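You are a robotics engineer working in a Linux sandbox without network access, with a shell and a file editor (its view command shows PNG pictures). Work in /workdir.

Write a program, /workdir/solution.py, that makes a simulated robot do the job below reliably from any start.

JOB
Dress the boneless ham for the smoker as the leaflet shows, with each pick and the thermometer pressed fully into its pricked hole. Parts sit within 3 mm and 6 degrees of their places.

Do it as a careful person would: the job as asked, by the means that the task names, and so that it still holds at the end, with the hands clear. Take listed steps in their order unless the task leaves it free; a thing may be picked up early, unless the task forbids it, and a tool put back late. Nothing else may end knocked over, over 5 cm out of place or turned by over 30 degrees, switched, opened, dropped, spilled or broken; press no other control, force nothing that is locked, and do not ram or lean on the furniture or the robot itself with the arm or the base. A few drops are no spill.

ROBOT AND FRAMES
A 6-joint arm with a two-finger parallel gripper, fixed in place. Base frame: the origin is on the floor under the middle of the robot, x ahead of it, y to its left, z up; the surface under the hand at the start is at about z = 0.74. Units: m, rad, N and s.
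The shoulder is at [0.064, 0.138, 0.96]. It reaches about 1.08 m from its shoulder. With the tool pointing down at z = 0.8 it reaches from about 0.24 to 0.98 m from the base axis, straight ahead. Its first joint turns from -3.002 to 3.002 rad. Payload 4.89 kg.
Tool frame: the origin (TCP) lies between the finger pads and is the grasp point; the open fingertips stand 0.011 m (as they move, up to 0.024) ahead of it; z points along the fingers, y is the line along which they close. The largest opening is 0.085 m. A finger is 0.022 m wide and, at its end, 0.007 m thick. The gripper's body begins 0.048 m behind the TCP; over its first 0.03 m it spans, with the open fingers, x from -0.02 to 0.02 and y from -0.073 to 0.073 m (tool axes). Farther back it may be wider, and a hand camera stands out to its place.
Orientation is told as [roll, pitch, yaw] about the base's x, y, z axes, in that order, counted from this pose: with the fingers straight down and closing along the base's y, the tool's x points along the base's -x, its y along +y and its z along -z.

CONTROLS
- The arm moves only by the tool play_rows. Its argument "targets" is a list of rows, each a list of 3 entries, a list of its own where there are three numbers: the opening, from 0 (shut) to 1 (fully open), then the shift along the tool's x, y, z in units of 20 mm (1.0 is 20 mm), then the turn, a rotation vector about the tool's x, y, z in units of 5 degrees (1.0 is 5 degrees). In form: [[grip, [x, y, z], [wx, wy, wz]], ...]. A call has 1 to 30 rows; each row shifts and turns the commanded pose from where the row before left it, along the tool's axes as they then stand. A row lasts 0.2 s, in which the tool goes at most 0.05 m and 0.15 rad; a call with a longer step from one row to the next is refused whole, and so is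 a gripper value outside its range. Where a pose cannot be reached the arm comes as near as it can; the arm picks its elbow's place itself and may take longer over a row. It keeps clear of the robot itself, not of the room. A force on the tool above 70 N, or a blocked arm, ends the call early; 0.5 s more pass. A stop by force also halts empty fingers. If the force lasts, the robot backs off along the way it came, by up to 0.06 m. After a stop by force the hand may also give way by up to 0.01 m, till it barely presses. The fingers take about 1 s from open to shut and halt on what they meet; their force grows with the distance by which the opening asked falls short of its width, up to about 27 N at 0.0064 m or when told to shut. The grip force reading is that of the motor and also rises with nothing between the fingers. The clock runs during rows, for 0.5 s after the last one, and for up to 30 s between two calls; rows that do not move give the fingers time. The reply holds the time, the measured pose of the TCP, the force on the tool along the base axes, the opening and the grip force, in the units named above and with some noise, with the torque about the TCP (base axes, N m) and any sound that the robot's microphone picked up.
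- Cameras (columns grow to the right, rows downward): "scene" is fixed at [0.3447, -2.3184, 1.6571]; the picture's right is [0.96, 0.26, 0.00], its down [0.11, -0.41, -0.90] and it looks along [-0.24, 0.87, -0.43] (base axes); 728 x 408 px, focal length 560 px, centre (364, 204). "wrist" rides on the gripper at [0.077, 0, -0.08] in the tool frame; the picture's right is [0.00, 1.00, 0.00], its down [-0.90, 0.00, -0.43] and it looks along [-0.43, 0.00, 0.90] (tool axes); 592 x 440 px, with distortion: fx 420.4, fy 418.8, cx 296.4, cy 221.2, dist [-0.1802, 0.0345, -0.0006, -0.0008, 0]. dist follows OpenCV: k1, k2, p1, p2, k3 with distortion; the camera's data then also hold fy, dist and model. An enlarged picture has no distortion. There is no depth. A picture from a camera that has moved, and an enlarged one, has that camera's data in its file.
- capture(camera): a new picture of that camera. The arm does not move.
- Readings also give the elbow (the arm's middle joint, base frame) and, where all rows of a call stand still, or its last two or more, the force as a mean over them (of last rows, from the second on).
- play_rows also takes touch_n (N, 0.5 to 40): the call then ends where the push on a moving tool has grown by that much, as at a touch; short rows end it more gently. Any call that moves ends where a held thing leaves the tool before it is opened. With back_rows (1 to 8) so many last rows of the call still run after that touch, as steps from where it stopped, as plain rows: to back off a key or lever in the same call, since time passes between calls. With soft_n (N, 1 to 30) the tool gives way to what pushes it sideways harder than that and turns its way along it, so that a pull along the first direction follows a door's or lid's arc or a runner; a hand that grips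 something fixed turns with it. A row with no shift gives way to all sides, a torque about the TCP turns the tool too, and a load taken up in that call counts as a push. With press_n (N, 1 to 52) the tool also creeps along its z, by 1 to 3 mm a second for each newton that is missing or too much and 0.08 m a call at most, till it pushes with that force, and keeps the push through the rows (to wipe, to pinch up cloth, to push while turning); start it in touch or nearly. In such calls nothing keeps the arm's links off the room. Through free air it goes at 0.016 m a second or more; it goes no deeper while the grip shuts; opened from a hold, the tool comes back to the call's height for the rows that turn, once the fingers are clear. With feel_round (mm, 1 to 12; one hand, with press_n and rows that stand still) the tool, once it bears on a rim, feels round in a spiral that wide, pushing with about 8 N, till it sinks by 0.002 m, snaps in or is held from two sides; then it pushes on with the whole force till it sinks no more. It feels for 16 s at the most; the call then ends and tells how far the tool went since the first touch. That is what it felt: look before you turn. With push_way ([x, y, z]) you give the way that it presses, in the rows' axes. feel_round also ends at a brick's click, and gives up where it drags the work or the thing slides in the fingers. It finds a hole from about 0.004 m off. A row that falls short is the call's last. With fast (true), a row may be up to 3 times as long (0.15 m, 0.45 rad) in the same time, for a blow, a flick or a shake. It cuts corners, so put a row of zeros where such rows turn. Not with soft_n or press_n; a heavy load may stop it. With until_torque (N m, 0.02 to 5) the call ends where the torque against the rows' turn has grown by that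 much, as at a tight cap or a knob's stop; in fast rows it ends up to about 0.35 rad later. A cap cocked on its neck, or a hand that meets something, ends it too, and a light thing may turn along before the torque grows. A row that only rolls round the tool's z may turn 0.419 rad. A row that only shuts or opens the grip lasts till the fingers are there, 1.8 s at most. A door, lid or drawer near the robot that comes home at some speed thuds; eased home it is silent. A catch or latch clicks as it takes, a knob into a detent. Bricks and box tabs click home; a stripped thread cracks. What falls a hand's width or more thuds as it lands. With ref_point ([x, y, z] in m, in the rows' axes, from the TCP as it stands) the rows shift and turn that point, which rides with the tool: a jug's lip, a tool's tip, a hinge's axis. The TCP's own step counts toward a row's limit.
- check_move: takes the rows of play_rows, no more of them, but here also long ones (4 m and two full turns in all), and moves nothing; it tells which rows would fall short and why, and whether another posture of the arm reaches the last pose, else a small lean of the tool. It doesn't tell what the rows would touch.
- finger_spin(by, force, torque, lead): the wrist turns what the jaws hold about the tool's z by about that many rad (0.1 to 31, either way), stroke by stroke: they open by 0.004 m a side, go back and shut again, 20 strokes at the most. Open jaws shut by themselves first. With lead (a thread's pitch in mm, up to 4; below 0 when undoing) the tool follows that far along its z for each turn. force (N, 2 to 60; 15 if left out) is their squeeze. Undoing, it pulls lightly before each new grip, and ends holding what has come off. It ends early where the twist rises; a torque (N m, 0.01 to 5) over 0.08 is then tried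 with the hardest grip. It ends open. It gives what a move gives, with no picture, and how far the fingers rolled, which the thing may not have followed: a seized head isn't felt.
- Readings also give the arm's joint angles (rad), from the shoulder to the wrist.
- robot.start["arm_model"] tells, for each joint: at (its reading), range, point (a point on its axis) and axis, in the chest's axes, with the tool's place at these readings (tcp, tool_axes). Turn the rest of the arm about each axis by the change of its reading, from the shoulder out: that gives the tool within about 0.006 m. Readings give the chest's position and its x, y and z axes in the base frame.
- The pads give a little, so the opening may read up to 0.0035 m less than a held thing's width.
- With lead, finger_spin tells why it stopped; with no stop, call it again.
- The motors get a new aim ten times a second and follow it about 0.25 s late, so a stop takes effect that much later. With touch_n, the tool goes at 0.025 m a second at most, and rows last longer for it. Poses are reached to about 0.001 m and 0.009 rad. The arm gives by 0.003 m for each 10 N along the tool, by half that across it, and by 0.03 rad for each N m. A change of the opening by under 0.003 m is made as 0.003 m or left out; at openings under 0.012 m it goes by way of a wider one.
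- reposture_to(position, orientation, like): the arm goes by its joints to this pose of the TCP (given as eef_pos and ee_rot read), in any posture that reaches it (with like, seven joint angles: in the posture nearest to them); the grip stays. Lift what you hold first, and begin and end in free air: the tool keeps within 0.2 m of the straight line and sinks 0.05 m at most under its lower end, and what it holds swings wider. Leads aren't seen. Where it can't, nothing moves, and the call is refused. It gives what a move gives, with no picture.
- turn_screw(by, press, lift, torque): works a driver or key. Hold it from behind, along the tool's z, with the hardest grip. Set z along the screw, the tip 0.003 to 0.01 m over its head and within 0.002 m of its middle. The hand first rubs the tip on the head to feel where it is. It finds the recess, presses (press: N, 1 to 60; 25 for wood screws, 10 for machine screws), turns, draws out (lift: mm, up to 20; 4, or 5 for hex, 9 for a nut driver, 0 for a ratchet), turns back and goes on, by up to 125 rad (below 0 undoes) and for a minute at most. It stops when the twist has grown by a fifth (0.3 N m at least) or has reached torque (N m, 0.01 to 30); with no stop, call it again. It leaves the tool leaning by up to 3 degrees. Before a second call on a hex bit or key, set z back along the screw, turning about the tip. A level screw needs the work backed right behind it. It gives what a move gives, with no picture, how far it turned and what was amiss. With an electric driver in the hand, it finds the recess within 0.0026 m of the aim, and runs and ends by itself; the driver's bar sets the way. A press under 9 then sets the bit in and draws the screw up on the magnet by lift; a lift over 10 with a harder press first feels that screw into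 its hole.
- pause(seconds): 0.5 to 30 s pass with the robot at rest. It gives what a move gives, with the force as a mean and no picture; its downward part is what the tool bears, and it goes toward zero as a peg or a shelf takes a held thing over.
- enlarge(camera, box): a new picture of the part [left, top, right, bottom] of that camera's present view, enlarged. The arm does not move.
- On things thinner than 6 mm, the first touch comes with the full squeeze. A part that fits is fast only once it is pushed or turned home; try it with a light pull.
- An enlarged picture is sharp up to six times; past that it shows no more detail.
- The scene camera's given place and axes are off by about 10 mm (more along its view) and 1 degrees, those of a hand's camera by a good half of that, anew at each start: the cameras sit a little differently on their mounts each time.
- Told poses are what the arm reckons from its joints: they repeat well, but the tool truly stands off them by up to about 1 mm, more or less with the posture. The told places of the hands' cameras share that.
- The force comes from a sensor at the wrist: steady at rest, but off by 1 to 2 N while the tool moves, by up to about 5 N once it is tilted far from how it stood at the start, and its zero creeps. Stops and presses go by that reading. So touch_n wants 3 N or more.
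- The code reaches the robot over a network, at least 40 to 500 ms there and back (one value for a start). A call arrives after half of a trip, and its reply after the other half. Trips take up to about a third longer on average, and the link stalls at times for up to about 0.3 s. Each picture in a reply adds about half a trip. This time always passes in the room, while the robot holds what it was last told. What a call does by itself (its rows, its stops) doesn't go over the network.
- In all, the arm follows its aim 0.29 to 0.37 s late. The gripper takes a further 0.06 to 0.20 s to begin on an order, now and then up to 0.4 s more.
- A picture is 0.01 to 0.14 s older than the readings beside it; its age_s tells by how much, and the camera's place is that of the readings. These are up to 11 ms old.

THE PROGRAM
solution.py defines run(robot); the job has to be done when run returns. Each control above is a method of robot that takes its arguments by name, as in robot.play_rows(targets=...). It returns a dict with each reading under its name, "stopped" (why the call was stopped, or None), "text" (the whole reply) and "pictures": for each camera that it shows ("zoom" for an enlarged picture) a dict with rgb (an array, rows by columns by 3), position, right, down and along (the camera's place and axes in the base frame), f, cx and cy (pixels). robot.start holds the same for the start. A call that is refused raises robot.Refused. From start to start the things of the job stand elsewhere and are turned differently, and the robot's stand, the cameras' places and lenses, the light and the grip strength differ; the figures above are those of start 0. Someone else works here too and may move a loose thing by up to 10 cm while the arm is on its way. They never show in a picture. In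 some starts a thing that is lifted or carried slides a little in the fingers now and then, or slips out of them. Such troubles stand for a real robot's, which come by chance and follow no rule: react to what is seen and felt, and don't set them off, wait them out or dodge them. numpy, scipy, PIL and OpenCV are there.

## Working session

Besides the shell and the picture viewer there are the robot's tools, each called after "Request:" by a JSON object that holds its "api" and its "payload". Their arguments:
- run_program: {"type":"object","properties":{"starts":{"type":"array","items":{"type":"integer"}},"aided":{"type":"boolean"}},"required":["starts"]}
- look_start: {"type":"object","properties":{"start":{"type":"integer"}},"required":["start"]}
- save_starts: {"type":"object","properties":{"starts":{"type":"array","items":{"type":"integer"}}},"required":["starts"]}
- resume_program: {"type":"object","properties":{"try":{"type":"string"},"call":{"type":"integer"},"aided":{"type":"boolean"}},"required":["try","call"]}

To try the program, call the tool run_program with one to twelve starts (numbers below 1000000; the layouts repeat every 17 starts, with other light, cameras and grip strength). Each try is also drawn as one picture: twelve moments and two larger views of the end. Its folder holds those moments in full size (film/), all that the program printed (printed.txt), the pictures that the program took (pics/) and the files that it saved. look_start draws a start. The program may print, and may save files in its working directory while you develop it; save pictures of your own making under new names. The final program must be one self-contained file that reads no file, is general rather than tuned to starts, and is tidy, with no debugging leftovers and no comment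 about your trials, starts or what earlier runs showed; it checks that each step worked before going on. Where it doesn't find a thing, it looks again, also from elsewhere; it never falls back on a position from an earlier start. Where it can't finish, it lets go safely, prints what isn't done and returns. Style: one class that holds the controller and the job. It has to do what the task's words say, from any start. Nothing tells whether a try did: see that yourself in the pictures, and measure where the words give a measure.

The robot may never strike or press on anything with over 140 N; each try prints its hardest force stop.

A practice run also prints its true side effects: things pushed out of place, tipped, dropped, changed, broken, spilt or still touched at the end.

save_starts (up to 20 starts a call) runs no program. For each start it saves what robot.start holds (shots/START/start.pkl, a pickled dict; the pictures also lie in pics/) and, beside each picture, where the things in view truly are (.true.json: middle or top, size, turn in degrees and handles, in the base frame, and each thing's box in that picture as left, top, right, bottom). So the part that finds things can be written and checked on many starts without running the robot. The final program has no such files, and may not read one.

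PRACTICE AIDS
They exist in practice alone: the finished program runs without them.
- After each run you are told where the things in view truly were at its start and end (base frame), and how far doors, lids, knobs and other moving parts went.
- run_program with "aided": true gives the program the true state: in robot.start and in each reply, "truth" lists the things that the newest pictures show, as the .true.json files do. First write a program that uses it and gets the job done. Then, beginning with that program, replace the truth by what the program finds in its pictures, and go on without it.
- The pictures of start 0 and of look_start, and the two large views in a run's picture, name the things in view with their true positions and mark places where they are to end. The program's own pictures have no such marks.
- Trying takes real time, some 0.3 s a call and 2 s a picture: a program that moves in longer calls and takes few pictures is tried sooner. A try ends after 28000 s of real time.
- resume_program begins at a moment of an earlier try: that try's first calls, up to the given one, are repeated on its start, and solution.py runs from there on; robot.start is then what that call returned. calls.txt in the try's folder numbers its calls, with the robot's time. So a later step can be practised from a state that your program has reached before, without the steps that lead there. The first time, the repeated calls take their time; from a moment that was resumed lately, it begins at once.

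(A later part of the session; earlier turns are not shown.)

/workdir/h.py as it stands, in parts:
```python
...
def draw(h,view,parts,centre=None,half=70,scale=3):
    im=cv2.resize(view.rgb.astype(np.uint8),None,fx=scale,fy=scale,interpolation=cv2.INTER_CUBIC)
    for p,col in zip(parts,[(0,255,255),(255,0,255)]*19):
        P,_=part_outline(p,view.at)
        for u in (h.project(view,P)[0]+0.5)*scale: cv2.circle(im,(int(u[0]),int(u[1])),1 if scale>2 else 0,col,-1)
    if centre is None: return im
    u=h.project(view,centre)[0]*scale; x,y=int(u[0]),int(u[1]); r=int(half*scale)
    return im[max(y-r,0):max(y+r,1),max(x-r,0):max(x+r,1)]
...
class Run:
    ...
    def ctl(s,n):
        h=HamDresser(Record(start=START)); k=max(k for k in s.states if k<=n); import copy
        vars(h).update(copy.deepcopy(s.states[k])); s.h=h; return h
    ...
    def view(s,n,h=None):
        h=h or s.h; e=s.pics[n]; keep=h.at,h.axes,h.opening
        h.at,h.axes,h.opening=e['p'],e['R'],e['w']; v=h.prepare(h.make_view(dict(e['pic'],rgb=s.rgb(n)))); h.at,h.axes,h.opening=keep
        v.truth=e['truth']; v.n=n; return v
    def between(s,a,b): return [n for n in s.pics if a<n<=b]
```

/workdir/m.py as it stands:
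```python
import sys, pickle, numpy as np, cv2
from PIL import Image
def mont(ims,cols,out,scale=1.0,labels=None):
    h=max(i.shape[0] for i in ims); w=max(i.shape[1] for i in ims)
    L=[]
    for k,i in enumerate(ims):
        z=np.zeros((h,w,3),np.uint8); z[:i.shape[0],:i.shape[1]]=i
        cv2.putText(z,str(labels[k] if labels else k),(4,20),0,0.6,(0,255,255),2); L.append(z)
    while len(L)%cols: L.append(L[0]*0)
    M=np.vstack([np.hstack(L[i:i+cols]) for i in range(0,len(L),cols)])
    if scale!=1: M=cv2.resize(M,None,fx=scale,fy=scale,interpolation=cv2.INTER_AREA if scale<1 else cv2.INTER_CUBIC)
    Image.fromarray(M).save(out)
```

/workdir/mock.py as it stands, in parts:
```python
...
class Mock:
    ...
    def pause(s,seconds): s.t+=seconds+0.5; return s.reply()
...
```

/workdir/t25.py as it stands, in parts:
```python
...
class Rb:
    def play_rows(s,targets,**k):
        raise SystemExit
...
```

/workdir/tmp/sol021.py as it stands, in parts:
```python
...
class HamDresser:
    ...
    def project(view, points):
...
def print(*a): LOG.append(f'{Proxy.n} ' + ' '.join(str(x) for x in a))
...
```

```bash
cd /workdir; python sm.py 021; ls runs/021_start29; cat runs/021_start29/printed.txt | tail; tail -n 3 runs/021_start29/calls.txt
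```

```text
021_start4 440 end t=1098 real 1833 cpu 172 |  26rDm 45rDm 65rDm 84rDm 107cPmm 136cDmm 162cPmmm 194cPmmm 229kPmxmxmm 268kPmxmxmm 307kPmm 336kLw79 353kPmmxmxmm 398tDmxmxmm
021_start6 439 end t=1274 real 2101 cpu 159 |  26rDm 45rDm 64rDm 83rDm 106cPmm 135cPmm 165cPmm 195cL 211cPmmm 246kPmm 275kPmmm 307kPmmm 338kLw12 354kPmmxmm 395tDmmxmxmm
     324 measure m 0.46 lean 35 dat [0.  0.1 1.5] dtip [ 3.4 -3.  -1.4] err [-2.8 -0.2 -1.2] dtilt 1 tilt 5
     326 measure m 0.48 lean 35 dat [ 0.  -0.2  1.1] dtip [-0.3 -0.3  1.3] err [-3.6  0.2 -1.1] dtilt -2 tilt 2
     330 measure m 0.30 lean 41 dat [-0.1 -0.  -0.1] dtip [ 3.9  0.1 -3.2] err [-2.9  0.2 -0.9] dtilt 2 tilt 4
     379 measure m 0.43 lean 33 dat [-0.5  0.  -0.7] dtip [-1.2  0.  -0.2] err [ 0.7  2.1 -1.2] dtilt -0 tilt 1
     409 measure m 0.46 lean 31 dat [ 0.  -0.2 -1.8] dtip [ 3.   0.3 -3.5] err [-3.4 -1.7  0.6] dtilt 2 tilt 0
     411 measure m 0.44 lean 32 dat [ 0. -0.  0.] dtip [ 0.3 -0.  -0.2] err [-2.8 -1.6  0.5] dtilt -1 tilt 2
     416 measure m 0.43 lean 31 dat [-0.  0. -0.] dtip [-0.1  0.1  0.1] err [-2.9 -1.8  1.3] dtilt -2 tilt 2
     421 measure m 0.44 lean 31 dat [ 0.1 -0.2  0.2] dtip [-1.1  0.1  0.9] err [-2.1 -2.   0.1] dtilt -1 tilt 2
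     425 measure m 0.38 lean 31 dat [-0.4  0.4 -0.6] dtip [ 0.3 -0.1 -1. ] err [-2.4 -0.7  1.4] dtilt 0 tilt 0
021_start11 499 end t=1174 real 2003 cpu 198 |  28rD 62rDm 82rDm 101rDm 120rDm 144cPmm 173cPmmxmxmxmmm 221cPmmm 253cLw12 270cPmxmxmmmm 318kPmmm 349kPmxmxmm 389kPmmm 420kPmmm 456tDmxmxmm!
     40   stop: stopped in row 6: the held thing left the tool; the commanded pose is now the measured one F [-0.1  0.  -0.4]
     41 Trying again: stopped in row 6: the held thing left the tool; the commanded pose is now the measured one.
     43   stop: stopped in row 4: the held thing left the tool; the commanded pose is now the measured one F [ 0.4 -0.1  0. ]
     44 Trying again: stopped in row 4: the held thing left the tool; the commanded pose is now the measured one.
     213 measure m 0.27 lean 40 dat [ 0.1 -0.2  0.1] dtip [ 3.5  0.4 -2.5] err [ 0.  -1.   1.1] dtilt 5 tilt 1
     241 measure m 0.35 lean 31 dat [-0.   0.1 -1.3] dtip [ 0.8 -0.3 -1.7] err [-0.4 -2.7  2.5] dtilt -1 tilt 2
     245 measure m 0.24 lean 38 dat [ 0.5 -0.9  0.8] dtip [ 5.1 -1.9 -2.2] err [-0.  -2.5  1.9] dtilt 1 tilt 6
     306 measure m 0.27 lean 38 dat [0.5 0.  0.8] dtip [ 6.8  0.1 -3.4] err [-2.8 -0.7 -0.4] dtilt 10 tilt 0
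021_start14 614 end t=1572 real 2589 cpu 262 |  26rDm 46rDm 91rDm 114rDm 158rD 192r 198rDm 221rDm 253cPmxmm 287cPmmxmxmxmmxmm 342cDmmxmm 375cS 388cPmmxmxmxmmm 440kPmm 469kPmmm 500kPmmm 531kPmmm 566tL 582tDmm
     37   stop: stopped in row 2: the held thing left the tool; the commanded pose is now the measured one F [0.2 0.3 0.4]
     41 measure m 0.39 lean -0 dat [-0.   0.6  0.9] dtip [-0.2  0.8  0.9] err [-1.7 -2.  -1.1] dtilt 1 tilt 2
     57   stop: stopped in row 2: the held thing left the tool; the commanded pose is now the measured one F [ 0.   0.6 -0.2]
     62 measure m 0.30 lean 2 dat [ 0.  -2.5 -0. ] dtip [ 0.3 -2.7 -0. ] err [-0.9 -3.  -0.1] dtilt 2 tilt 1
     73 released m0.55 off [0.3 2.3 0.7] letgo [0.3 0.  4. ] err [-1.1 -1.  -0.2] dtilt 1 tilt 0
     73 Trying again: the ring did not stay at its hole.
     103   stop: stopped in row 2: the held thing left the tool; the commanded pose is now the measured one F [-0.1  0.6  0.8]
     105   stop: stopped in row 2: the held thing left the tool; the commanded pose is now the measured one F [0.7 0.7 0.2]
     109 measure m 0.31 lean 1 dat [-0.   0.6  1.5] dtip [0.3 0.6 1.5] err [-0.7 -1.2 -2.4] dtilt 2 tilt 1
     114 released m0.36 off [-1.4  0.8  0. ] letgo [0.2 0.4 2.5] err [-2.9 -0.5 -1. ] dtilt 2 tilt 0
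     125   stop: stopped in row 2: the held thing left the tool; the commanded pose is now the measured one F [0.2 0.7 0.5]
     140 released m0.56 off [-2.6  1.1  0.4] letgo [-0.3  1.   2.2] err [-1.1 -1.  -0.1] dtilt 2 tilt 0
     140 Trying again: the ring did not stay at its hole.
     169   stop: stopped in row 2: the held thing left the tool; the commanded pose is now the measured one F [-0.3  1.2  0.6]
     171   stop: stopped in row 2: the held thing left the tool; the commanded pose is now the measured one F [-0.5  1.7 -0.6]
     174 Trying again: the jaws missed the ring.
     221 inspect 4 -> 3 r0.68[-0.5 -0.2 -0.1] r0.53[ 1.8 -0.6 -0.3] r0.57[-1.6  1.9 -0.3] r0.69[-0.   0.4  0.5]
     233   stop: stopped in row 2: the held thing left the tool; the commanded pose is now the measured one F [-1.2  1.4 -0.3]
     234   stop: stopped in row 2: the held thing left the tool; the commanded pose is now the measured one F [-0.4  1.1 -0.5]
     238 measure m 0.31 lean 3 dat [-0.   1.  -0.6] dtip [ 0.3  1.  -0.6] err [-2.7  0.8 -0.8] dtilt 3 tilt 0
     249 released m0.37 off [ 1.4  0.8 -0.2] letgo [0.3 0.3 2.1] err [-1.   0.7 -0.7] dtilt 0 tilt 0
     298   stop: stopped in row 2: the held thing left the tool; the commanded pose is now the measured one F [-0.1  0.7  0.7]
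     325 measure m 0.27 lean 25 dat [ 0.  -0.1  0.1] dtip [-1.  -0.2  0.6] err [-0.6 -0.3 -1.4] dtilt 0 tilt 1
     334 measure m 0.25 lean 36 dat [ 0.5 -0.4  1. ] dtip [ 8.7 -1.8 -3.9] err [-0.6 -1.7 -1.8] dtilt 6 tilt 6
     394 examine cherry m0.50 M1.80 err [-0.7 -1.9 -0.2] dtilt -0 tilt 101 moved [ -3.4 -25.    0.3]
     492 measure m 0.31 lean 30 dat [-0.1  0.  -0.3] dtip [ 1.3  0.  -1.1] err [-1.5 -1.8 -0.9] dtilt 1 tilt 1
     554 measure m 0.32 lean 26 dat [0.1 0.  0.1] dtip [ 0.7  0.  -0.1] err [-0.7 -1.8 -1.6] dtilt 1 tilt 0
021_start18 413 end t=1107 real 1817 cpu 190 |  28rDm 49rDm 68rDm 87rDm 110cDmm 137cPmm 166cPmxmm 200cPmmm 237kPmmm 268kPmmm 300kPmm 330kPmmm 365tL 381tDmm
     39   stop: stopped in row 2: the held thing left the tool; the commanded pose is now the measured one F [0.4 0.  0.9]
     68 released m0.61 off [-1.4 -1.   0. ] letgo [-0.7 -0.4  0.6] err [-1.  -0.4 -0.5] dtilt 1 tilt 0
     211   stop: stopped in row 2: the held thing left the tool; the commanded pose is now the measured one F [1.  1.  0.1]
     225 measure m 0.24 lean 36 dat [-0.3  0.4 -0.5] dtip [ 0.1  0.2 -0.8] err [-1.1  0.2  0.3] dtilt 1 tilt 0
021_start20 1189 end t=2771 real 4689 cpu 545 |  28rDm 47rDm 67rDm 88rDm 112cPmxmm 153cL 170cPmxmxmxmxmm 228cLw71 246cPmmm 277c 295cPmm 329kPmmm 360kPmmm 392kPmm 421kPmmm 456c! 472c! 488c! 504c! 520c! 536c! 552c! 568c! 584c! 600c! 616c! 632c! 648c! 664c! 680c! 696c! 712c! 728c! 740c! 756c! 772c! 788c! 804c! 820rDm 845c! 861rDm 885c! 901c! 917c! 933c! 949cDk 965c! 981c! 997c! 1013c! 1029cDk 1046c! 1062rDm 1087c! 1099c! 1115c! 1131c! 1147c! 1159c! 1175c!
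     58   stop: stopped in row 2: the held thing left the tool; the commanded pose is now the measured one F [-0.1 -0.3  1.3]
     78   stop: stopped in row 2: the held thing left the tool; the commanded pose is now the measured one F [ 0.5 -0.8  1.9]
     99   stop: stopped in row 2: the held thing left the tool; the commanded pose is now the measured one F [ 0.7 -0.1  0.3]
     130 measure m 0.30 lean 46 dat [ 0.  -1.8 -0. ] dtip [ 0.1 -1.5 -0.2] err [ 1.3  2.5 -0.2] dtilt -1 tilt 1
     139 measure m 0.26 lean 45 dat [-0.   0.2 -0. ] dtip [-0.7  0.5  0.7] err [ 0.7  1.6 -0.3] dtilt -1 tilt 2
     182   stop: stopped in row 2: the held thing left the tool; the commanded pose is now the measured one F [ 0.6 -0.3  0.2]
     214 measure m 0.22 lean 35 dat [-0. -0. -0.] dtip [-0.1  0.3  0. ] err [-0.4  2.   0.5] dtilt -7 tilt 7
     223 examine cherry m0.52 M1.56 err [ 2.9  1.8 -0.4] dtilt 6 tilt 0 moved [  2.1  -3.6 -20.1]
     239   stop: stopped in row 2: the held thing left the tool; the commanded pose is now the measured one F [ 0.7 -0.2 -0.4]
     277 Trying again: no loose cherry is to be seen.
     456 inspect 12 -> 11 r0.62[ 0.  -0.2 -0.3] r0.63[ 0.3  0.2 -0.3] r0.66[0.1 0.1 0.4] r0.66[-0.2 -0.1 -0.7] c0.53[-1.   0.2 -1.2] c0.45[ 2.1  1.3 -1.2] c0.62[-0.4  0.1 -1.4] c0.62[ 0.2 -0.3 -1.3] k0.51[
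     462 examine cherry m0.44 M1.41 err [ 3.2  1.7 -0.8] dtilt 7 tilt 0 moved [ 2.   1.6 -0.9]
     472 inspect 12 -> 11 r0.62[ 0.2  0.1 -0.1] r0.63[ 0.6  0.3 -0.3] r0.64[0.2 0.4 0.9] r0.65[ 0.1  0.1 -0.2] c0.50[-0.3  0.5 -1.1] c0.61[-0.2  0.2 -1.6] c0.62[ 0.4 -0.  -1. ] k0.52[ 0.4  0.3 -0.2] k0.59[
     488 inspect 12 -> 11 r0.61[0.3 0.1 0.4] r0.63[0.6 0.4 0.7] r0.64[0.4 0.5 1.3] r0.65[ 0.3 -0.1 -0.2] c0.50[ 1.4  1.1 -2.6] c0.62[-0.1  0.4 -1.2] c0.63[ 0.7  0.  -1.1] k0.51[0.1 0.2 0.3] k0.59[0.3 0.3 0
     494 examine cherry m0.43 M1.39 err [ 3.3  2.2 -0.3] dtilt 8 tilt 0 moved [ 2.   1.9 -0.4]
     504 inspect 12 -> 11 r0.62[ 0.3  0.2 -0. ] r0.64[ 0.7  0.5 -0.2] r0.65[0.3 0.4 0.7] r0.65[ 0.   0.4 -1. ] c0.52[ 0.6  1.  -1.7] c0.62[-0.1  0.5 -1.8] c0.63[ 0.5  0.1 -1.3] k0.52[ 0.3  0.6 -0.4] k0.60[
     510 examine cherry m0.48 M1.49 err [ 2.3  1.5 -1. ] dtilt 7 tilt 0 moved [ 2.2  1.5 -1. ]
     520 inspect 12 -> 11 r0.62[0.4 0.3 0.1] r0.63[ 0.7  0.6 -0.3] r0.65[0.4 0.4 0.6] r0.65[ 0.2  0.5 -0.8] c0.52[ 0.9  1.2 -2.1] c0.63[-0.1  0.5 -1.6] c0.64[ 0.5  0.2 -1.1] k0.52[ 0.5  0.6 -0.3] k0.60[ 0.
     526 examine cherry m0.40 M1.33 err [ 2.1  1.2 -0.7] dtilt 2 tilt 0 moved [ 2.5  1.7 -0.7]
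     536 inspect 12 -> 11 r0.62[0.4 0.1 0.4] r0.63[ 0.9  0.5 -0.2] r0.65[0.5 0.4 0.7] r0.66[ 0.4  0.3 -0.7] c0.50[ 1.7  1.3 -2.8] c0.63[ 0.   0.5 -1.5] c0.63[ 0.8  0.2 -1.2] k0.52[0.5 0.6 0. ] k0.59[0.4 0.
     542 examine cherry m0.44 M1.41 err [ 2.5  2.4 -0.1] dtilt 9 tilt 0 moved [ 2.2  2.1 -0.2]
     552 inspect 12 -> 11 r0.62[ 0.6  0.3 -0.4] r0.63[ 1.   0.6 -0.3] r0.65[0.6 0.6 0.5] r0.65[ 0.3  0.2 -0.2] c0.50[-0.3  0.5 -1.2] c0.62[-0.1  0.4 -2.2] c0.62[ 0.7  0.3 -1.2] k0.51[ 0.6  0.5 -0.4] k0.59[
     558 examine cherry m0.40 M1.33 err [-2.5 -1.9 -1.2] dtilt 4 tilt 0 moved [-1.1 -0.9 -1.2]
     568 inspect 12 -> 11 r0.61[ 0.7  0.3 -0.3] r0.64[ 1.   0.8 -0.6] r0.65[0.6 0.6 0.6] r0.66[ 0.4  0.2 -0.2] c0.51[-0.5  0.5 -1. ] c0.62[ 0.   0.5 -1.8] c0.63[ 0.8  0.3 -1.4] k0.52[ 0.7  0.7 -0.3] k0.60[
     574 examine cherry m0.37 M1.28 err [2.2 0.9 0.9] dtilt 5 tilt 0 moved [2.1 1.5 0.8]
     584 inspect 12 -> 11 r0.61[0.6 0.3 0.1] r0.63[ 1.   0.7 -0.4] r0.64[0.7 0.4 0.2] r0.65[ 0.4  0.6 -1. ] c0.51[-0.3  0.6 -1.2] c0.62[ 0.2  0.5 -1.4] c0.63[ 0.8  0.3 -1.3] k0.52[ 0.6  0.6 -0.4] k0.60[ 0.
     600 inspect 12 -> 11 r0.61[ 0.8  0.2 -0.1] r0.63[1.  0.7 0. ] r0.64[0.5 0.4 0.6] r0.65[ 0.5  0.2 -0.4] c0.51[-0.3  0.4 -1. ] c0.62[ 0.2  0.4 -1.6] c0.64[ 0.9  0.3 -1.6] k0.52[ 0.9  0.7 -0.5] k0.60[ 0.
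     606 examine cherry m0.40 M1.32 err [-2.9 -1.2 -0.9] dtilt 4 tilt 0 moved [-1.5 -0.4 -1. ]
     616 inspect 12 -> 11 r0.63[ 0.7  0.2 -0.2] r0.64[ 1.1  0.7 -0.4] r0.65[0.7 0.5 0.4] r0.66[ 0.5  0.2 -0.8] c0.51[-0.5  0.4 -1.4] c0.62[ 0.3  0.5 -1.7] c0.63[ 0.9  0.2 -1.6] k0.52[ 0.9  0.6 -0.6] k0.60[
     622 examine cherry m0.48 M1.49 err [3.  1.5 0.4] dtilt 7 tilt 0 moved [2.6 1.7 0.4]
     632 inspect 12 -> 11 r0.61[ 1.1  0.2 -0.9] r0.64[ 1.   0.7 -0.2] r0.67[ 0.8  0.4 -0. ] r0.67[ 0.4  0.4 -0.6] c0.52[ 0.1  0.7 -1.5] c0.61[ 0.3  0.5 -1.7] c0.62[ 0.9  0.4 -1.7] k0.52[ 0.9  0.7 -0.3] k0.
     638 examine cherry m0.43 M1.41 err [3.2 1.8 0.3] dtilt 8 tilt 0 moved [2.6 1.8 0.2]
     648 inspect 12 -> 11 r0.62[ 0.9  0.5 -0.1] r0.63[ 1.2  0.9 -0.2] r0.65[0.8 0.7 0.4] r0.66[1.1 0.1 0.4] c0.50[-0.3  0.6 -1.1] c0.62[ 0.4  0.8 -1.6] c0.63[ 1.   0.6 -1.4] k0.52[ 1.   0.8 -0.2] k0.60[ 0.
     654 examine cherry m0.40 M1.33 err [3.5 1.4 0.4] dtilt 9 tilt 0 moved [2.9 1.6 0.3]
     664 inspect 12 -> 11 r0.63[ 0.7  0.5 -0. ] r0.64[ 1.1  0.9 -0.4] r0.65[0.7 0.7 0.6] r0.65[ 0.7  0.5 -0.6] c0.51[-0.4  0.4 -1.2] c0.63[ 0.3  0.7 -1.5] c0.63[ 0.9  0.5 -1.5] k0.52[ 0.9  0.9 -0.5] k0.61[
     670 examine cherry m0.41 M1.34 err [3.6 1.5 0.5] dtilt 9 tilt 0 moved [2.8 1.5 0.4]
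     680 inspect 12 -> 11 r0.62[ 0.7  0.6 -0.2] r0.63[ 1.1  1.  -0.2] r0.65[0.6 0.8 0.4] r0.66[ 0.7  0.5 -0.3] c0.51[-0.3  0.8 -1.2] c0.62[ 0.1  0.9 -1.7] c0.63[ 0.9  0.7 -1.4] k0.52[ 0.9  1.1 -0.4] k0.60[
     686 examine cherry m0.40 M1.34 err [ 2.7  1.4 -0.4] dtilt 2 tilt 0 moved [ 3.1  2.  -0.4]
     696 inspect 12 -> 11 r0.63[0.8 0.6 0.1] r0.64[ 1.3  1.  -0. ] r0.65[0.7 1.  1. ] r0.66[ 0.9  0.4 -0.1] c0.50[ 0.3  1.1 -1.2] c0.63[ 0.3  0.9 -1.4] c0.63[ 1.1  0.7 -1.3] k0.52[ 0.8  0.9 -0.1] k0.59[ 0.
     702 examine cherry m0.41 M1.35 err [ 1.9  2.  -0.5] dtilt 3 tilt 0 moved [ 2.4  2.3 -0.5]
     712 inspect 12 -> 11 r0.63[ 1.2  0.5 -0.5] r0.63[ 1.4  1.  -0.5] r0.65[0.9 0.8 0.6] r0.65[ 0.7  0.7 -0.8] c0.50[ 0.3  0.8 -1.3] c0.62[ 0.4  0.7 -2. ] c0.62[ 1.1  0.6 -1.6] k0.53[ 1.2  0.9 -0.6] k0.60[
     718 examine cherry m0.49 M1.51 err [-2.8 -1.8  1.5] dtilt 8 tilt 0 moved [-0.8 -0.3  1.4]
     728 inspect 12 -> 10 r0.62[ 1.   0.4 -0.3] r0.64[ 1.3  0.9 -0.3] r0.68[0.9 0.7 0.2] r0.66[ 0.7  0.8 -0.7] c0.52[ 2.5  0.7 -0.6] c0.63[ 0.5  0.8 -1.7] c0.63[ 1.   0.7 -1.4] k0.52[ 1.2  0.9 -0.6] k0.61[
     746 examine cherry m0.39 M1.33 err [-2.4 -2.1  1.6] dtilt 9 tilt 0 moved [ 1.9 -1.3  0.2]
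     756 inspect 12 -> 11 r0.63[1.  0.5 0.1] r0.64[ 1.5  1.  -0.3] r0.65[0.9 0.9 0.7] r0.66[ 1.   0.6 -0.6] c0.62[ 0.5  0.9 -1.5] c0.63[ 1.2  0.7 -1.3] k0.52[ 1.2  0.8 -0.4] k0.59[ 0.9  0.6 -0.2] k0.57[ 1.
     762 examine cherry m0.43 M1.41 err [3.4 2.  0. ] dtilt 7 tilt 0 moved [ 3.1  2.1 -0. ]
     772 inspect 12 -> 11 r0.62[1.  0.6 0.6] r0.63[1.6 0.9 0.5] r0.64[1.1 1.1 1.4] r0.66[ 1.1  0.6 -0. ] c0.62[ 0.5  0.9 -1.2] c0.63[ 1.6  0.8 -0.8] k0.52[1.1 0.6 0.3] k0.59[0.9 0.7 0.3] k0.55[1.4 1.1 0.7]
     778 examine cherry m0.49 M1.51 err [2.1 2.3 0.5] dtilt 8 tilt 0 moved [2.8 2.2 0.4]
     788 inspect 12 -> 11 r0.62[1.  0.5 0.1] r0.64[1.6 1.  0. ] r0.67[1. 1. 1.] r0.66[ 1.   0.9 -0.5] c0.62[ 0.6  1.  -1.3] c0.62[ 1.4  0.7 -1. ] k0.52[ 1.4  0.9 -0.1] k0.60[0.8 0.7 0.2] k0.56[1.4 1.1 0.3]
     794 examine cherry m0.43 M1.41 err [2.9 2.2 0.1] dtilt 8 tilt 0 moved [3.4 2.2 0. ]
     804 inspect 12 -> 11 r0.63[ 1.4  0.6 -0.2] r0.64[ 1.8  1.1 -0.4] r0.66[1.2 1.  0.7] r0.66[ 1.4  0.4 -0.4] c0.62[ 0.8  0.9 -2. ] c0.63[ 1.5  0.9 -1.2] k0.53[ 1.5  0.9 -0.4] k0.60[ 1.3  0.5 -0.4] k0.57[
     810 examine cherry m0.43 M1.38 err [ 1.9  1.8 -0.5] dtilt 3 tilt 0 moved [ 3.4  2.1 -0.5]
     820 inspect 12 -> 10 r0.63[ 1.2  0.9 -0.1] r0.64[ 1.7  1.5 -0.4] r0.66[1.  1.2 0.6] r0.65[1.5 0.6 0.3] c0.62[ 0.6  1.2 -1.4] c0.63[ 1.4  1.  -1.4] k0.52[ 1.3  1.3 -0.3] k0.60[ 1.   1.  -0.4] k0.56[ 1.
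     831   stop: stopped in row 2: the held thing left the tool; the commanded pose is now the measured one F [ 1.1 -0.9  0.6]
     851 examine cherry m0.42 M1.40 err [2.2 2.2 0.6] dtilt 8 tilt 0 moved [-0.7 -0.3  1.3]
     861 inspect 12 -> 10 r0.63[ 1.6  0.9 -0.6] r0.64[ 1.9  1.5 -0.2] r0.65[1.2 1.2 0.2] c0.62[ 0.7  1.1 -2.5] c0.63[ 1.3  1.3 -1. ] k0.52[ 1.7  1.3 -0.8] k0.59[ 1.4  0.8 -0.8] k0.56[ 1.5  1.9 -0.5] k0.53[
     891 examine cherry m0.43 M1.40 err [ 2.7  2.5 -1.2] dtilt 8 tilt 0 moved [-0.1 -0.  -0.7]
     901 inspect 12 -> 11 r0.63[ 1.4  0.7 -0.1] r0.64[ 2.   1.1 -0.2] c0.62[ 0.7  1.  -1.4] c0.62[ 1.4  1.  -0.5] k0.52[ 1.6  0.9 -0.3] k0.60[ 1.1  0.7 -0.2] k0.56[1.6 1.3 0.2] k0.53[1.1 1.  0.1] c0.52[ 0.
     907 examine cherry m0.41 M1.36 err [ 1.7  2.1 -0.9] dtilt 2 tilt 0 moved [ 3.2  2.5 -0.9]
     917 inspect 12 -> 11 r0.63[ 1.6  0.8 -0. ] r0.63[ 2.   1.2 -0. ] c0.61[0.9 0.9 0.6] c0.62[ 1.5  1.1 -0.4] k0.52[ 1.6  1.1 -0. ] k0.59[ 1.1  0.8 -0.1] k0.56[ 1.7  1.5 -0.1] k0.53[1.2 1.  0. ] c0.49[ 0.
     933 inspect 12 -> 11 r0.62[ 1.5  0.8 -0. ] r0.63[ 2.1  1.4 -0.3] c0.62[ 1.   1.  -0.8] c0.63[ 1.5  1.1 -0.5] k0.52[ 1.8  1.  -0.3] k0.59[ 1.3  0.8 -0.2] k0.56[1.7 1.5 0. ] k0.53[ 1.3  1.1 -0. ] c0.51[
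     939 examine cherry m0.37 M1.28 err [2.2 1.3 1.1] dtilt 7 tilt 0 moved [3.1 2.3 1.1]
     949 inspect 12 -> 10 r0.62[ 1.6  0.9 -0. ] r0.63[ 2.1  1.6 -0. ] c0.61[ 0.9  1.  -0.6] c0.62[ 1.5  1.3 -0.9] k0.50[ 1.8  1.3 -0.1] k0.58[ 1.4  0.9 -0.3] k0.55[ 1.8  1.8 -0.2] k0.51[1.2 1.1 0. ] c0.50[
     961   !! heard: pop
     971 examine cherry m0.43 M1.39 err [ 2.5  2.4 -0.2] dtilt 8 tilt 0 moved [-0.2  0.4 -0.6]
     981 inspect 11 -> 10 r0.62[1.7 0.7 0.1] r0.63[2.1 1.2 0. ] c0.62[ 1.   0.9 -1.1] c0.62[ 1.6  1.2 -0.6] k0.52[ 1.9  1.  -0.1] k0.60[ 1.4  0.7 -0.1] k0.53[ 1.4  1.  -0. ] c0.50[ 1.   0.9 -1. ] r0.66[ 0.
     987 examine cherry m0.40 M1.34 err [2.5 1.9 0.7] dtilt 9 tilt 0 moved [3.3 2.5 0.6]
     997 inspect 11 -> 10 r0.62[ 1.7  0.8 -0.1] r0.63[ 2.3  1.4 -0.3] c0.61[ 1.2  0.9 -0.2] c0.63[ 1.7  1.2 -0.4] k0.53[ 2.   1.1 -0.5] k0.60[ 1.7  0.9 -0.6] k0.53[ 1.4  1.1 -0.2] c0.52[ 1.3  1.2 -1.5] r0.
     1013 inspect 11 -> 10 r0.62[1.7 1.  0.1] r0.63[2.2 1.5 0.1] c0.61[ 0.8  1.3 -1.4] c0.62[1.7 1.3 0.2] k0.52[1.8 1.2 0.2] k0.59[ 1.4  1.  -0.1] k0.53[1.4 1.4 0.1] c0.49[ 0.7  1.1 -0.9] r0.66[ 0.4  0.9 -
     1019 examine cherry m0.41 M1.36 err [ 2.3  1.3 -0.9] dtilt 2 tilt 0 moved [ 3.8  2.7 -0.9]
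     1029 inspect 11 -> 9 r0.64[ 1.8  1.  -0.3] r0.65[ 2.2  1.5 -0.3] c0.62[ 1.1  1.1 -0.9] c0.63[ 1.6  1.4 -0.8] k0.53[ 2.1  1.3 -0.6] k0.60[ 1.5  0.8 -0.2] k0.53[ 1.4  1.3 -0.3] c0.51[ 0.5  0.9 -0.9] r0.
     1041   !! heard: pop
     1052 examine cherry m0.41 M1.35 err [-2.2 -1.6 -0.8] dtilt 4 tilt 0 moved [0.6 0.1 0.1]
     1062 inspect 10 -> 8 r0.63[1.6 1.  0.2] r0.64[ 2.4  1.6 -0.4] c0.61[ 1.   1.2 -0.2] c0.63[ 1.7  1.4 -0.2] k0.60[ 1.5  1.1 -0.4] k0.53[1.3 1.4 0.1] c0.51[ 0.7  1.2 -1. ] r0.66[ 0.3  0.9 -0.8] r0.65[0.2
     1073   stop: stopped in row 2: the held thing left the tool; the commanded pose is now the measured one F [ 0.3 -0.4  0.5]
     1087 inspect 9 -> 8 r0.61[ 2.   0.8 -0.2] c0.62[1.3 1.1 0.2] c0.62[ 2.   1.4 -0.4] k0.60[ 1.5  0.9 -0.2] k0.53[ 1.7  1.3 -0.2] c0.52[ 2.5  1.6 -2.1] r0.66[ 0.7  0.9 -0.9] r0.66[0.7 0.6 0.6] r0.61[ 0.5
     1093 examine cherry m0.41 M1.36 err [2.2 1.  2. ] dtilt 5 tilt 0 moved [ 0.  -0.9  1.9]
     1115 inspect 10 -> 9 r0.63[ 1.9  1.1 -0. ] c0.61[ 1.3  1.3 -1.1] c0.63[ 1.9  1.5 -0.4] k0.60[ 1.8  1.  -0.4] k0.52[ 1.6  1.4 -0.2] r0.66[ 0.5  1.2 -0.7] r0.65[0.5 0.6 0.6] r0.62[ 0.6 -0.  -0.1] c0.47[
     1131 inspect 10 -> 9 r0.61[ 2.2  1.  -0.6] c0.61[ 1.5  1.1 -0.4] c0.63[ 2.   1.5 -0.9] k0.59[ 1.9  0.9 -0.7] k0.52[ 1.6  1.3 -0.4] r0.66[ 0.6  1.1 -1. ] r0.64[0.6 0.6 0.2] r0.61[ 0.9  0.  -0.8] c0.51[
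     1137 examine cherry m0.50 M1.53 err [3.  1.5 0.7] dtilt 7 tilt 0 moved [3.7 2.5 0.6]
     1147 inspect 10 -> 8 r0.63[ 2.1  1.1 -0.1] c0.61[ 1.5  1.3 -0.5] c0.62[ 2.1  1.5 -0.5] k0.59[ 1.7  1.  -0.2] k0.53[ 1.7  1.4 -0.2] r0.66[ 0.7  1.1 -0.6] r0.64[0.4 0.8 0.6] r0.62[ 0.7  0.1 -0.1] c0.51[
     1175 inspect 10 -> 8 r0.62[ 2.3  1.1 -0.2] c0.61[ 1.4  1.4 -0.9] k0.60[ 1.8  1.  -0.3] k0.52[ 1.7  1.5 -0.1] r0.65[ 0.7  1.3 -0.8] r0.64[0.6 0.7 0.4] r0.62[ 0.9  0.1 -0.3] c0.51[ 1.4  1.3 -1.1] c0.63[
     1187 Not done (too many tries have failed). Still to be placed: 1 x cherry, 2 x kumquat, 1 x thermometer.
021_start21 417 end t=1170 real 1986 cpu 153 |  28rDm 50rDm 70rDm 90rDm 113cDmm 139cPmm 168cPmm 197cPmmm 232kPmm 262kPmmm 293kPmmxmxmm 334kLw79 350kPmmm 385tDmm
     39   stop: stopped in row 2: the held thing left the tool; the commanded pose is now the measured one F [ 0.2 -1.6  0.1]
     40   stop: stopped in row 2: the held thing left the tool; the commanded pose is now the measured one F [ 0.2 -1.   0.3]
     50 released m0.59 off [-0.7  1.5 -0. ] letgo [-0.6  0.5  2.6] err [ 0.1  0.7 -0. ] dtilt 1 tilt 0
     61   stop: stopped in row 2: the held thing left the tool; the commanded pose is now the measured one F [ 0.  -0.5  0. ]
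     81   stop: stopped in row 2: the held thing left the tool; the commanded pose is now the measured one F [-0.3 -0.8  0.2]
     160 measure m 0.33 lean 38 dat [0.6 0.  1.2] dtip [ 8.8 -0.3 -3.9] err [-0.6 -2.3 -0.8] dtilt 12 tilt 0
     310 measure m 0.39 lean 25 dat [0.  0.  0.5] dtip [-4.  -0.   2.5] err [-0.8 -2.5  1.3] dtilt -0 tilt 5
     312 measure m 0.41 lean 24 dat [-0.  -0.1  0.3] dtip [-0.4 -0.   0.5] err [-0.4 -2.5  1.1] dtilt 0 tilt 0
     322 measure m 0.43 lean 25 dat [-0.  -0.  -0.1] dtip [ 0.3  0.  -0.2] err [-0.8 -2.5  1.3] dtilt -0 tilt 1
021_start25 443 end t=1334 real 2277 cpu 231 |  26rDm 45rDm 64rDm 83rDm 106cPmm 135cPmmm 166cPmmm 197cS 210cPmmxmxmxmm 260kPmmm 291kPmm 321kPmmm 352kS 364kS 376kPmm 409tDmmm
     127 measure m 0.33 lean 40 dat [0.1 0.1 0.2] dtip [ 7.6  0.4 -4.9] err [ 1.7 -2.3  0.1] dtilt 11 tilt 0
     429 measure m 0.40 lean 35 dat [-0.4 -0.1 -0.7] dtip [ 3.8  0.4 -3.5] err [-2.9  1.7  0.5] dtilt 2 tilt 1
021_start27 438 end t=1174 real 2080 cpu 258 |  27rDm 46rDm 65rDm 84rDm 107cPmmmmm 143cPmmm 175cPk 197cPmmm 228cLw71 244cPmm 277kPmmm 308kPmmm 339kPmm 368kPmmmm 405tDmm
     129 measure m 0.36 lean 34 dat [-0.  -0.1 -0.3] dtip [-5.6 -0.5  4. ] err [ 2.6 -1.2 -0.4] dtilt -3 tilt 12
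     131 measure m 0.41 lean 33 dat [-0.  -0.   0.1] dtip [-0.3 -0.1  0.2] err [ 2.2 -1.2 -0.6] dtilt -4 tilt 4
     265 measure m 0.30 lean 39 dat [0.5 0.1 1. ] dtip [ 7.2  0.6 -3.6] err [ 0.5 -2.5 -0.8] dtilt 10 tilt 0
021_start28 452 end t=1269 real 2125 cpu 165 |  28rDmm 49rDm 71rDm 92rDm 115cPmmm 147cPmm 176cP 209cPmmm 242cLw12 258cPmmm 294kPmm 323kPmm 352kPmmm 384kPmmm 420tDmm
     60   stop: stopped in row 2: the held thing left the tool; the commanded pose is now the measured one F [0.3 0.  0.3]
     61   stop: stopped in row 2: the held thing left the tool; the commanded pose is now the measured one F [ 0.3  0.1 -0.2]
     82   stop: stopped in row 2: the held thing left the tool; the commanded pose is now the measured one F [-0.8  0.   0.2]
     83   stop: stopped in row 2: the held thing left the tool; the commanded pose is now the measured one F [-0.1  0.5  0. ]
     189   stop: stopped in row 5: the held thing left the tool; the commanded pose is now the measured one F [-0.6  0.7  0. ]
     190 Trying again: stopped in row 5: the held thing left the tool; the commanded pose is now the measured one.
     228 measure m 0.34 lean 36 dat [ 0.  -0.2  7.7] dtip [3.5 7.9 4.6] err [ 3.6  4.1 -3.1] dtilt 1 tilt 10
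     230 measure m 0.34 lean 38 dat [-0.   0.1  0.4] dtip [ 1.8  0.2 -1. ] err [ 3.4  3.7 -2. ] dtilt 1 tilt 2
     234 measure m 0.29 lean 39 dat [ 0.  -0.1  0. ] dtip [ 0.6 -0.2 -0.4] err [ 3.7  2.6 -2.8] dtilt -8 tilt 9
     402 measure m 0.39 lean 41 dat [ 0.  -0.   4.1] dtip [ 7.8  2.3 -1. ] err [ 2.8  2.7 -2.2] dtilt 3 tilt 8
     404 measure m 0.36 lean 43 dat [ 0.  -0.   0.4] dtip [ 1.4  0.  -0.8] err [ 2.8  3.2 -1.3] dtilt -2 tilt 4
     408 measure m 0.36 lean 40 dat [ 0.1 -0.   0.1] dtip [-2.1 -0.2  2.1] err [ 3.   3.4 -1.8] dtilt -7 tilt 10
     434 measure m 0.49 lean 47 dat [-0.  -0.   3.8] dtip [ 1.  -0.2  2.7] err [ 1.2 -2.4 -0.7] dtilt 1 tilt 0
     438 measure m 0.46 lean 47 dat [-0.1  0.  -0. ] dtip [-0.2 -0.3  0.1] err [ 0.2 -2.5 -1. ] dtilt -2 tilt 2
runs/021_start29 no log
021_start32 439 end t=1211 real 2030 cpu 210 |  28rDm 47rDm 67rDm 86rDm 112cPmm 142cDmm 168cPmm 197cP 230cS 243cPmmm 278kPmmm 309kPmmm 340kPmmm 372kPmmm 407tDmm
     58   stop: stopped in row 2: the held thing left the tool; the commanded pose is now the measured one F [-0.2  0.2 -0.3]
     97   stop: stopped in row 2: the held thing left the tool; the commanded pose is now the measured one F [-0.4 -1.3  0.4]
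     98   stop: stopped in row 2: the held thing left the tool; the commanded pose is now the measured one F [-0.4 -1.1  0. ]
     212 Trying again: the cherry slipped out of the fingers.
calls.txt
film
film.png
pics
printed.txt
solution.py
24 47.7 s capture
25 50.3 s play_rows
26 50.7 s capture
```

```bash
cd /workdir && export OMP_NUM_THREADS=1; for s in 14 20 21 28 32 18; do echo "== $s"; awk '/ take /{k=$3} /stop:.*row 2/{st=st"*"} /grips/{ if(k!="thermometer"){printf "%s %s%s:", $1,substr(k,1,1),st; for(i=3;i<=NF;i++) printf " %s",$i; printf " | "}; st=""}' runs/021_start$s/log.txt; echo; done; cat > t31.py <<'E'
from h import *
R=Run('021_start20'); ims=[]
for a,b in [(153,159),(170,176),(228,234),(246,252),(456,462)]:
    h=R.ctl(a); ns=R.between(a,b)
    for n in ns[:2]:
        v=R.view(n); T=[t for t in v.truth if 'cherry' in t['name']]
        t=min(T,key=lambda t:np.linalg.norm(h.project(v,np.array(t['centre']))[0]-[296,220]))
        ims.append(draw(h,v,[],np.array(t['centre']),half=60,scale=2.2))
mont(ims,5,'tmp/p.png',1)
E
python t31.py
```

```text
== 14
38 r*: 68.8>69.4:0.8 65.7>66.7:3.1 | 59 r*: 68.8>69.8:1.0 65.7>66.7:2.2 62.6>64.4:10.0 | 106 r**: 68.8>69.4:1.0 65.7>66.7:1.3 62.6>63.6:3.9 | 126 r*: 68.8>69.8:1.1 65.7>66.7:3.6 | 172 r**: 68.8>69.0:0.0 65.7>66.3:1.9 62.6>64.0:1.5 | 209 r: 68.8>68.6:0.3 65.7>66.7:4.0 | 235 r**: 68.8>69.0:0.1 65.7>66.3:0.1 62.6>63.6:2.1 | 264 c: 22.0>22.2:0.1 18.7>20.7:8.3 | 300 c*: 22.0>21.8:0.7 18.7>19.1:0.1 15.4>17.5:5.6 | 353 c: 22.0>21.8:0.1 18.7>20.3:5.9 | 399 c: 22.0>21.8:0.0 18.7>20.3:8.5 | 451 k: 22.0>22.2:0.1 18.7>21.1:7.6 | 480 k: 22.0>21.8:0.1 18.7>21.1:9.9 | 511 k: 22.0>21.8:0.1 18.7>20.3:6.0 | 542 k: 22.0>21.8:0.1 18.7>20.7:8.4 | 
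== 20
39 r: 68.8>69.5:0.9 65.7>67.7:6.1 | 59 r*: 68.8>69.5:1.2 65.7>67.3:3.2 | 80 r*: 68.8>69.1:1.2 65.7>66.2:2.4 62.6>64.4:10.2 | 100 r*: 68.8>69.5:1.0 65.7>67.0:2.7 | 124 c: 22.0>22.0:0.1 18.7>18.7:30.3 15.4>17.6:8.2 | 165 c: 22.0>22.0:0.1 18.7>28.4:1.2 15.4>17.6:6.9 | 184 c*: 22.0>22.0:0.1 18.7>18.7:0.0 15.4>16.9:4.4 | 241 c*: 71.0>71.3:0.7 67.7>68.4:1.9 64.4>66.2:6.2 | 257 c: 22.0>22.0:0.9 18.7>20.9:6.9 | 307 c: 22.0>22.0:0.6 18.7>21.2:6.2 | 340 k: 22.0>21.6:0.1 18.7>21.2:9.4 | 372 k: 22.0>22.0:0.0 18.7>21.2:8.5 | 403 k: 22.0>22.0:0.1 18.7>21.2:8.2 | 432 k: 22.0>22.0:0.1 18.7>20.9:6.2 | 833 r*: 68.8>69.1:0.6 65.7>65.9:5.5 62.6>64.8:10.7 | 873 r: 68.8>69.1:0.0 65.7>66.2:4.1 62.6>65.2:9.2 | 960 k: 22.0>22.3:0.1 18.7>20.9:6.5 | 1040 k: 22.0>22.0:0.1 18.7>20.9:8.6 | 1075 r*: 68.8>69.1:0.2 65.7>66.2:2.0 62.6>64.4:8.5 | 
== 21
42 r**: 68.8>69.6:0.9 65.7>66.4:1.2 62.6>64.4:8.5 | 62 r*: 68.8>69.2:0.8 65.7>66.8:2.6 | 82 r*: 68.8>69.2:1.3 65.7>66.8:5.7 | 101 r: 68.8>69.6:0.0 65.7>66.8:3.1 | 124 c: 22.0>22.0:0.4 18.7>20.8:6.3 | 150 c: 22.0>22.0:0.4 18.7>20.8:6.2 | 179 c: 22.0>22.0:0.1 18.7>20.8:6.2 | 208 c: 22.0>22.0:0.0 18.7>20.4:5.9 | 244 k: 22.0>22.0:0.1 18.7>21.2:8.9 | 273 k: 22.0>22.0:0.0 18.7>21.2:8.0 | 304 k: 22.0>22.0:0.0 18.7>21.2:8.8 | 345 k: 79.0>79.6:1.1 75.7>78.4:7.8 | 361 k: 22.0>21.6:0.0 18.7>21.2:7.3 | 
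== 28
39 r: 68.8>69.6:1.2 65.7>67.2:6.7 | 63 r**: 68.8>68.9:0.0 65.7>66.8:1.9 62.6>64.8:7.5 | 84 r**: 68.8>69.6:0.1 65.7>66.8:5.2 | 103 r: 68.8>69.3:1.6 65.7>67.5:6.0 | 127 c: 22.0>22.4:0.0 18.7>21.3:4.8 | 158 c: 22.0>22.0:0.2 18.7>21.3:6.2 | 188 c: 22.0>22.0:0.0 18.7>19.9:17.6 | 221 c: 22.0>22.4:0.1 18.7>19.2:1.3 15.4>18.5:10.5 | 253 c: 12.0>11.9:0.4 8.7>11.2:11.1 | 269 c: 22.0>22.0:0.1 18.7>20.6:6.0 | 305 k: 22.0>21.7:0.1 18.7>21.3:8.0 | 334 k: 22.0>22.0:0.0 18.7>21.3:7.8 | 364 k: 22.0>22.0:0.1 18.7>21.3:8.4 | 395 k: 22.0>22.0:0.1 18.7>20.3:6.4 | 
== 32
39 r: 68.8>69.3:0.0 65.7>66.8:3.8 | 59 r*: 68.8>69.9:1.6 65.7>66.8:4.7 | 78 r: 68.8>69.3:1.2 65.7>67.6:5.9 | 100 r**: 68.8>69.5:0.9 65.7>66.8:2.2 62.6>65.1:9.3 | 124 c: 22.0>22.5:0.0 18.7>21.2:5.0 | 153 c: 22.0>22.1:0.4 18.7>20.8:6.4 | 179 c: 22.0>22.1:0.8 18.7>20.8:6.6 | 208 c: 22.0>22.1:0.1 18.7>20.4:6.3 | 254 c: 22.0>22.1:0.6 18.7>20.8:7.1 | 289 k: 22.0>22.5:0.1 18.7>21.6:6.3 | 320 k: 22.0>22.1:0.0 18.7>21.2:9.9 | 351 k: 22.0>22.1:0.0 18.7>21.2:8.2 | 383 k: 22.0>22.1:0.1 18.7>20.4:7.2 | 
== 18
41 r*: 68.8>69.1:0.2 65.7>66.0:5.2 62.6>65.1:9.2 | 60 r: 68.8>69.1:1.2 65.7>66.7:5.8 | 79 r: 68.8>68.5:0.0 65.7>66.7:3.5 | 98 r: 68.8>69.1:1.6 65.7>67.3:5.9 | 122 c: 22.0>22.0:0.0 18.7>20.5:7.5 | 148 c: 22.0>22.0:0.4 18.7>21.1:5.0 | 177 c: 22.0>22.0:0.4 18.7>21.1:5.1 | 213 c*: 22.0>22.0:0.0 18.7>19.5:1.6 15.4>18.3:11.0 | 248 k: 22.0>22.0:0.0 18.7>21.1:6.5 | 279 k: 22.0>22.0:0.1 18.7>21.1:8.8 | 312 k: 22.0>22.0:0.2 18.7>21.1:6.9 | 341 k: 22.0>22.0:0.1 18.7>20.8:6.6 | 
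```

View /workdir/tmp/p.png

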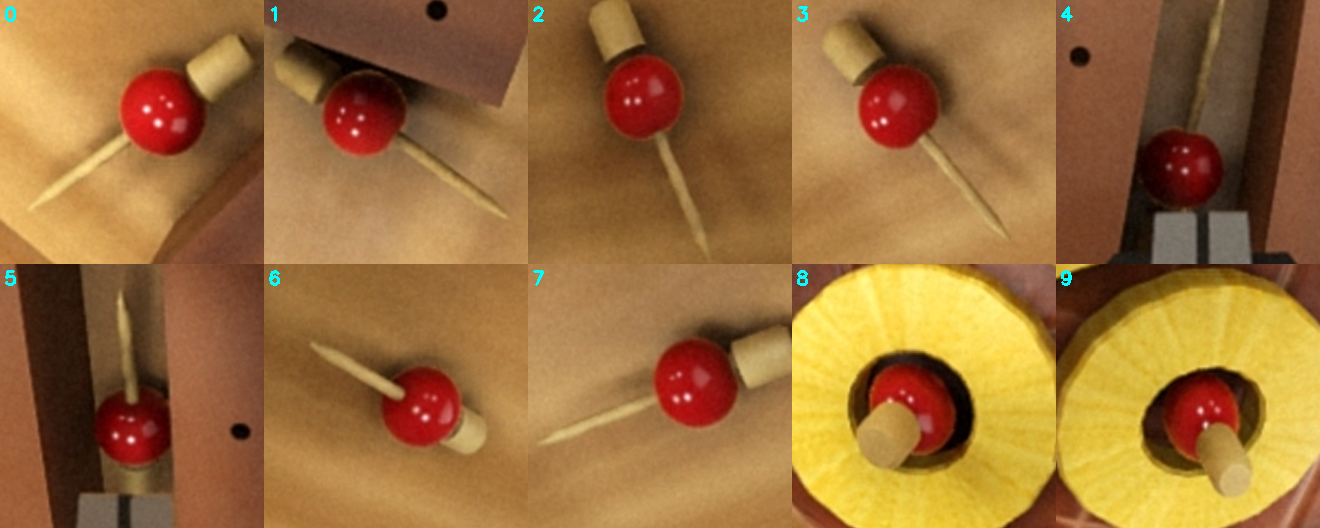

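```bash
cd /workdir && sed -n '119,126p;160,167p;179,186p' runs/021_start20/calls.txt | tr '\n' '|'; awk '$1>=118 && $1<=126 || $1>=159&&$1<=167' runs/021_start20/log.txt | cut -c1-140; cat > solution.py <<'E'
def run(robot):
    def show(tag,r): print(tag,r['time_s'],round(r['grip_width']*1000,1),r['finger_force'],r['ft_force'],(r['stopped'] or '')[:50])
    z=[0,0,0]
    show('start',robot.start)
    def grip(w,n=2): show(f'grip {w}',robot.play_rows(targets=[[w/85,z,z]]*n))
    grip(22); 
    r=robot.play_rows(targets=[[18.7/85,z,z]]*2); print(r['text'])
    for _ in range(4): show('pause',robot.pause(seconds=0.5))
    grip(26); 
    for w in (23,20,26,23,19.5,26,22,18.7,26,22,18.7,26,22,18.7,26,22,18.7,30,18.7,30,18.7): grip(w)
E
```

```text
119 283.2 s play_rows|120 283.4 s capture|121 287.2 s play_rows|122 288.7 s play_rows|123 290.5 s play_rows|124 292.8 s play_rows|125 295.4 s play_rows|126 301.6 s play_rows|160 394.8 s play_rows|161 394.8 s capture|162 398.7 s play_rows|163 399.8 s play_rows|164 401.6 s play_rows|165 402.9 s play_rows|166 405.6 s play_rows|167 412.4 s play_rows|179 440.1 s capture|180 444.0 s play_rows|181 445.5 s play_rows|182 447.3 s play_rows|183 448.4 s play_rows|184 449.5 s play_rows|185 452.1 s play_rows|186 460.1 s play_rows|118 examine cherry m0.61 M2.07 err [ 0.7 -0.2  0.8] dtilt 1 tilt 101 moved [ 0.  -0.3 -1.3]
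118 take cherry cost 3.0 P w 22 open 36 lean 102 ay 0.17 tilt 2 
121   feel 6.0 True [-0.4  1.3 -0.8] F [ 0.4 -0.9  0.4]
124   grips  22.0>22.0:0.1 18.7>18.7:30.3 15.4>17.6:8.2
125   last look 0.58 held w 17.6 asked 15.4 f 8.6
125 pivot
159 examine cherry m0.51 M1.70 err [ 0.  -0.2  0.9] dtilt 0 tilt 101 moved [0.3 0.7 0.4]
159 take cherry cost 10.6 L w 22 open 26 lean -95 ay 0.37 tilt 18 
162   feel 6.0 True [ 0.3  1.  -0.4] F [-0.2 -0.4  1.2]
165   grips  22.0>22.0:0.1 18.7>28.4:1.2 15.4>17.6:6.9
166   last look 0.45 held w 17.6 asked 15.4 f 7.0
166 lay down
```

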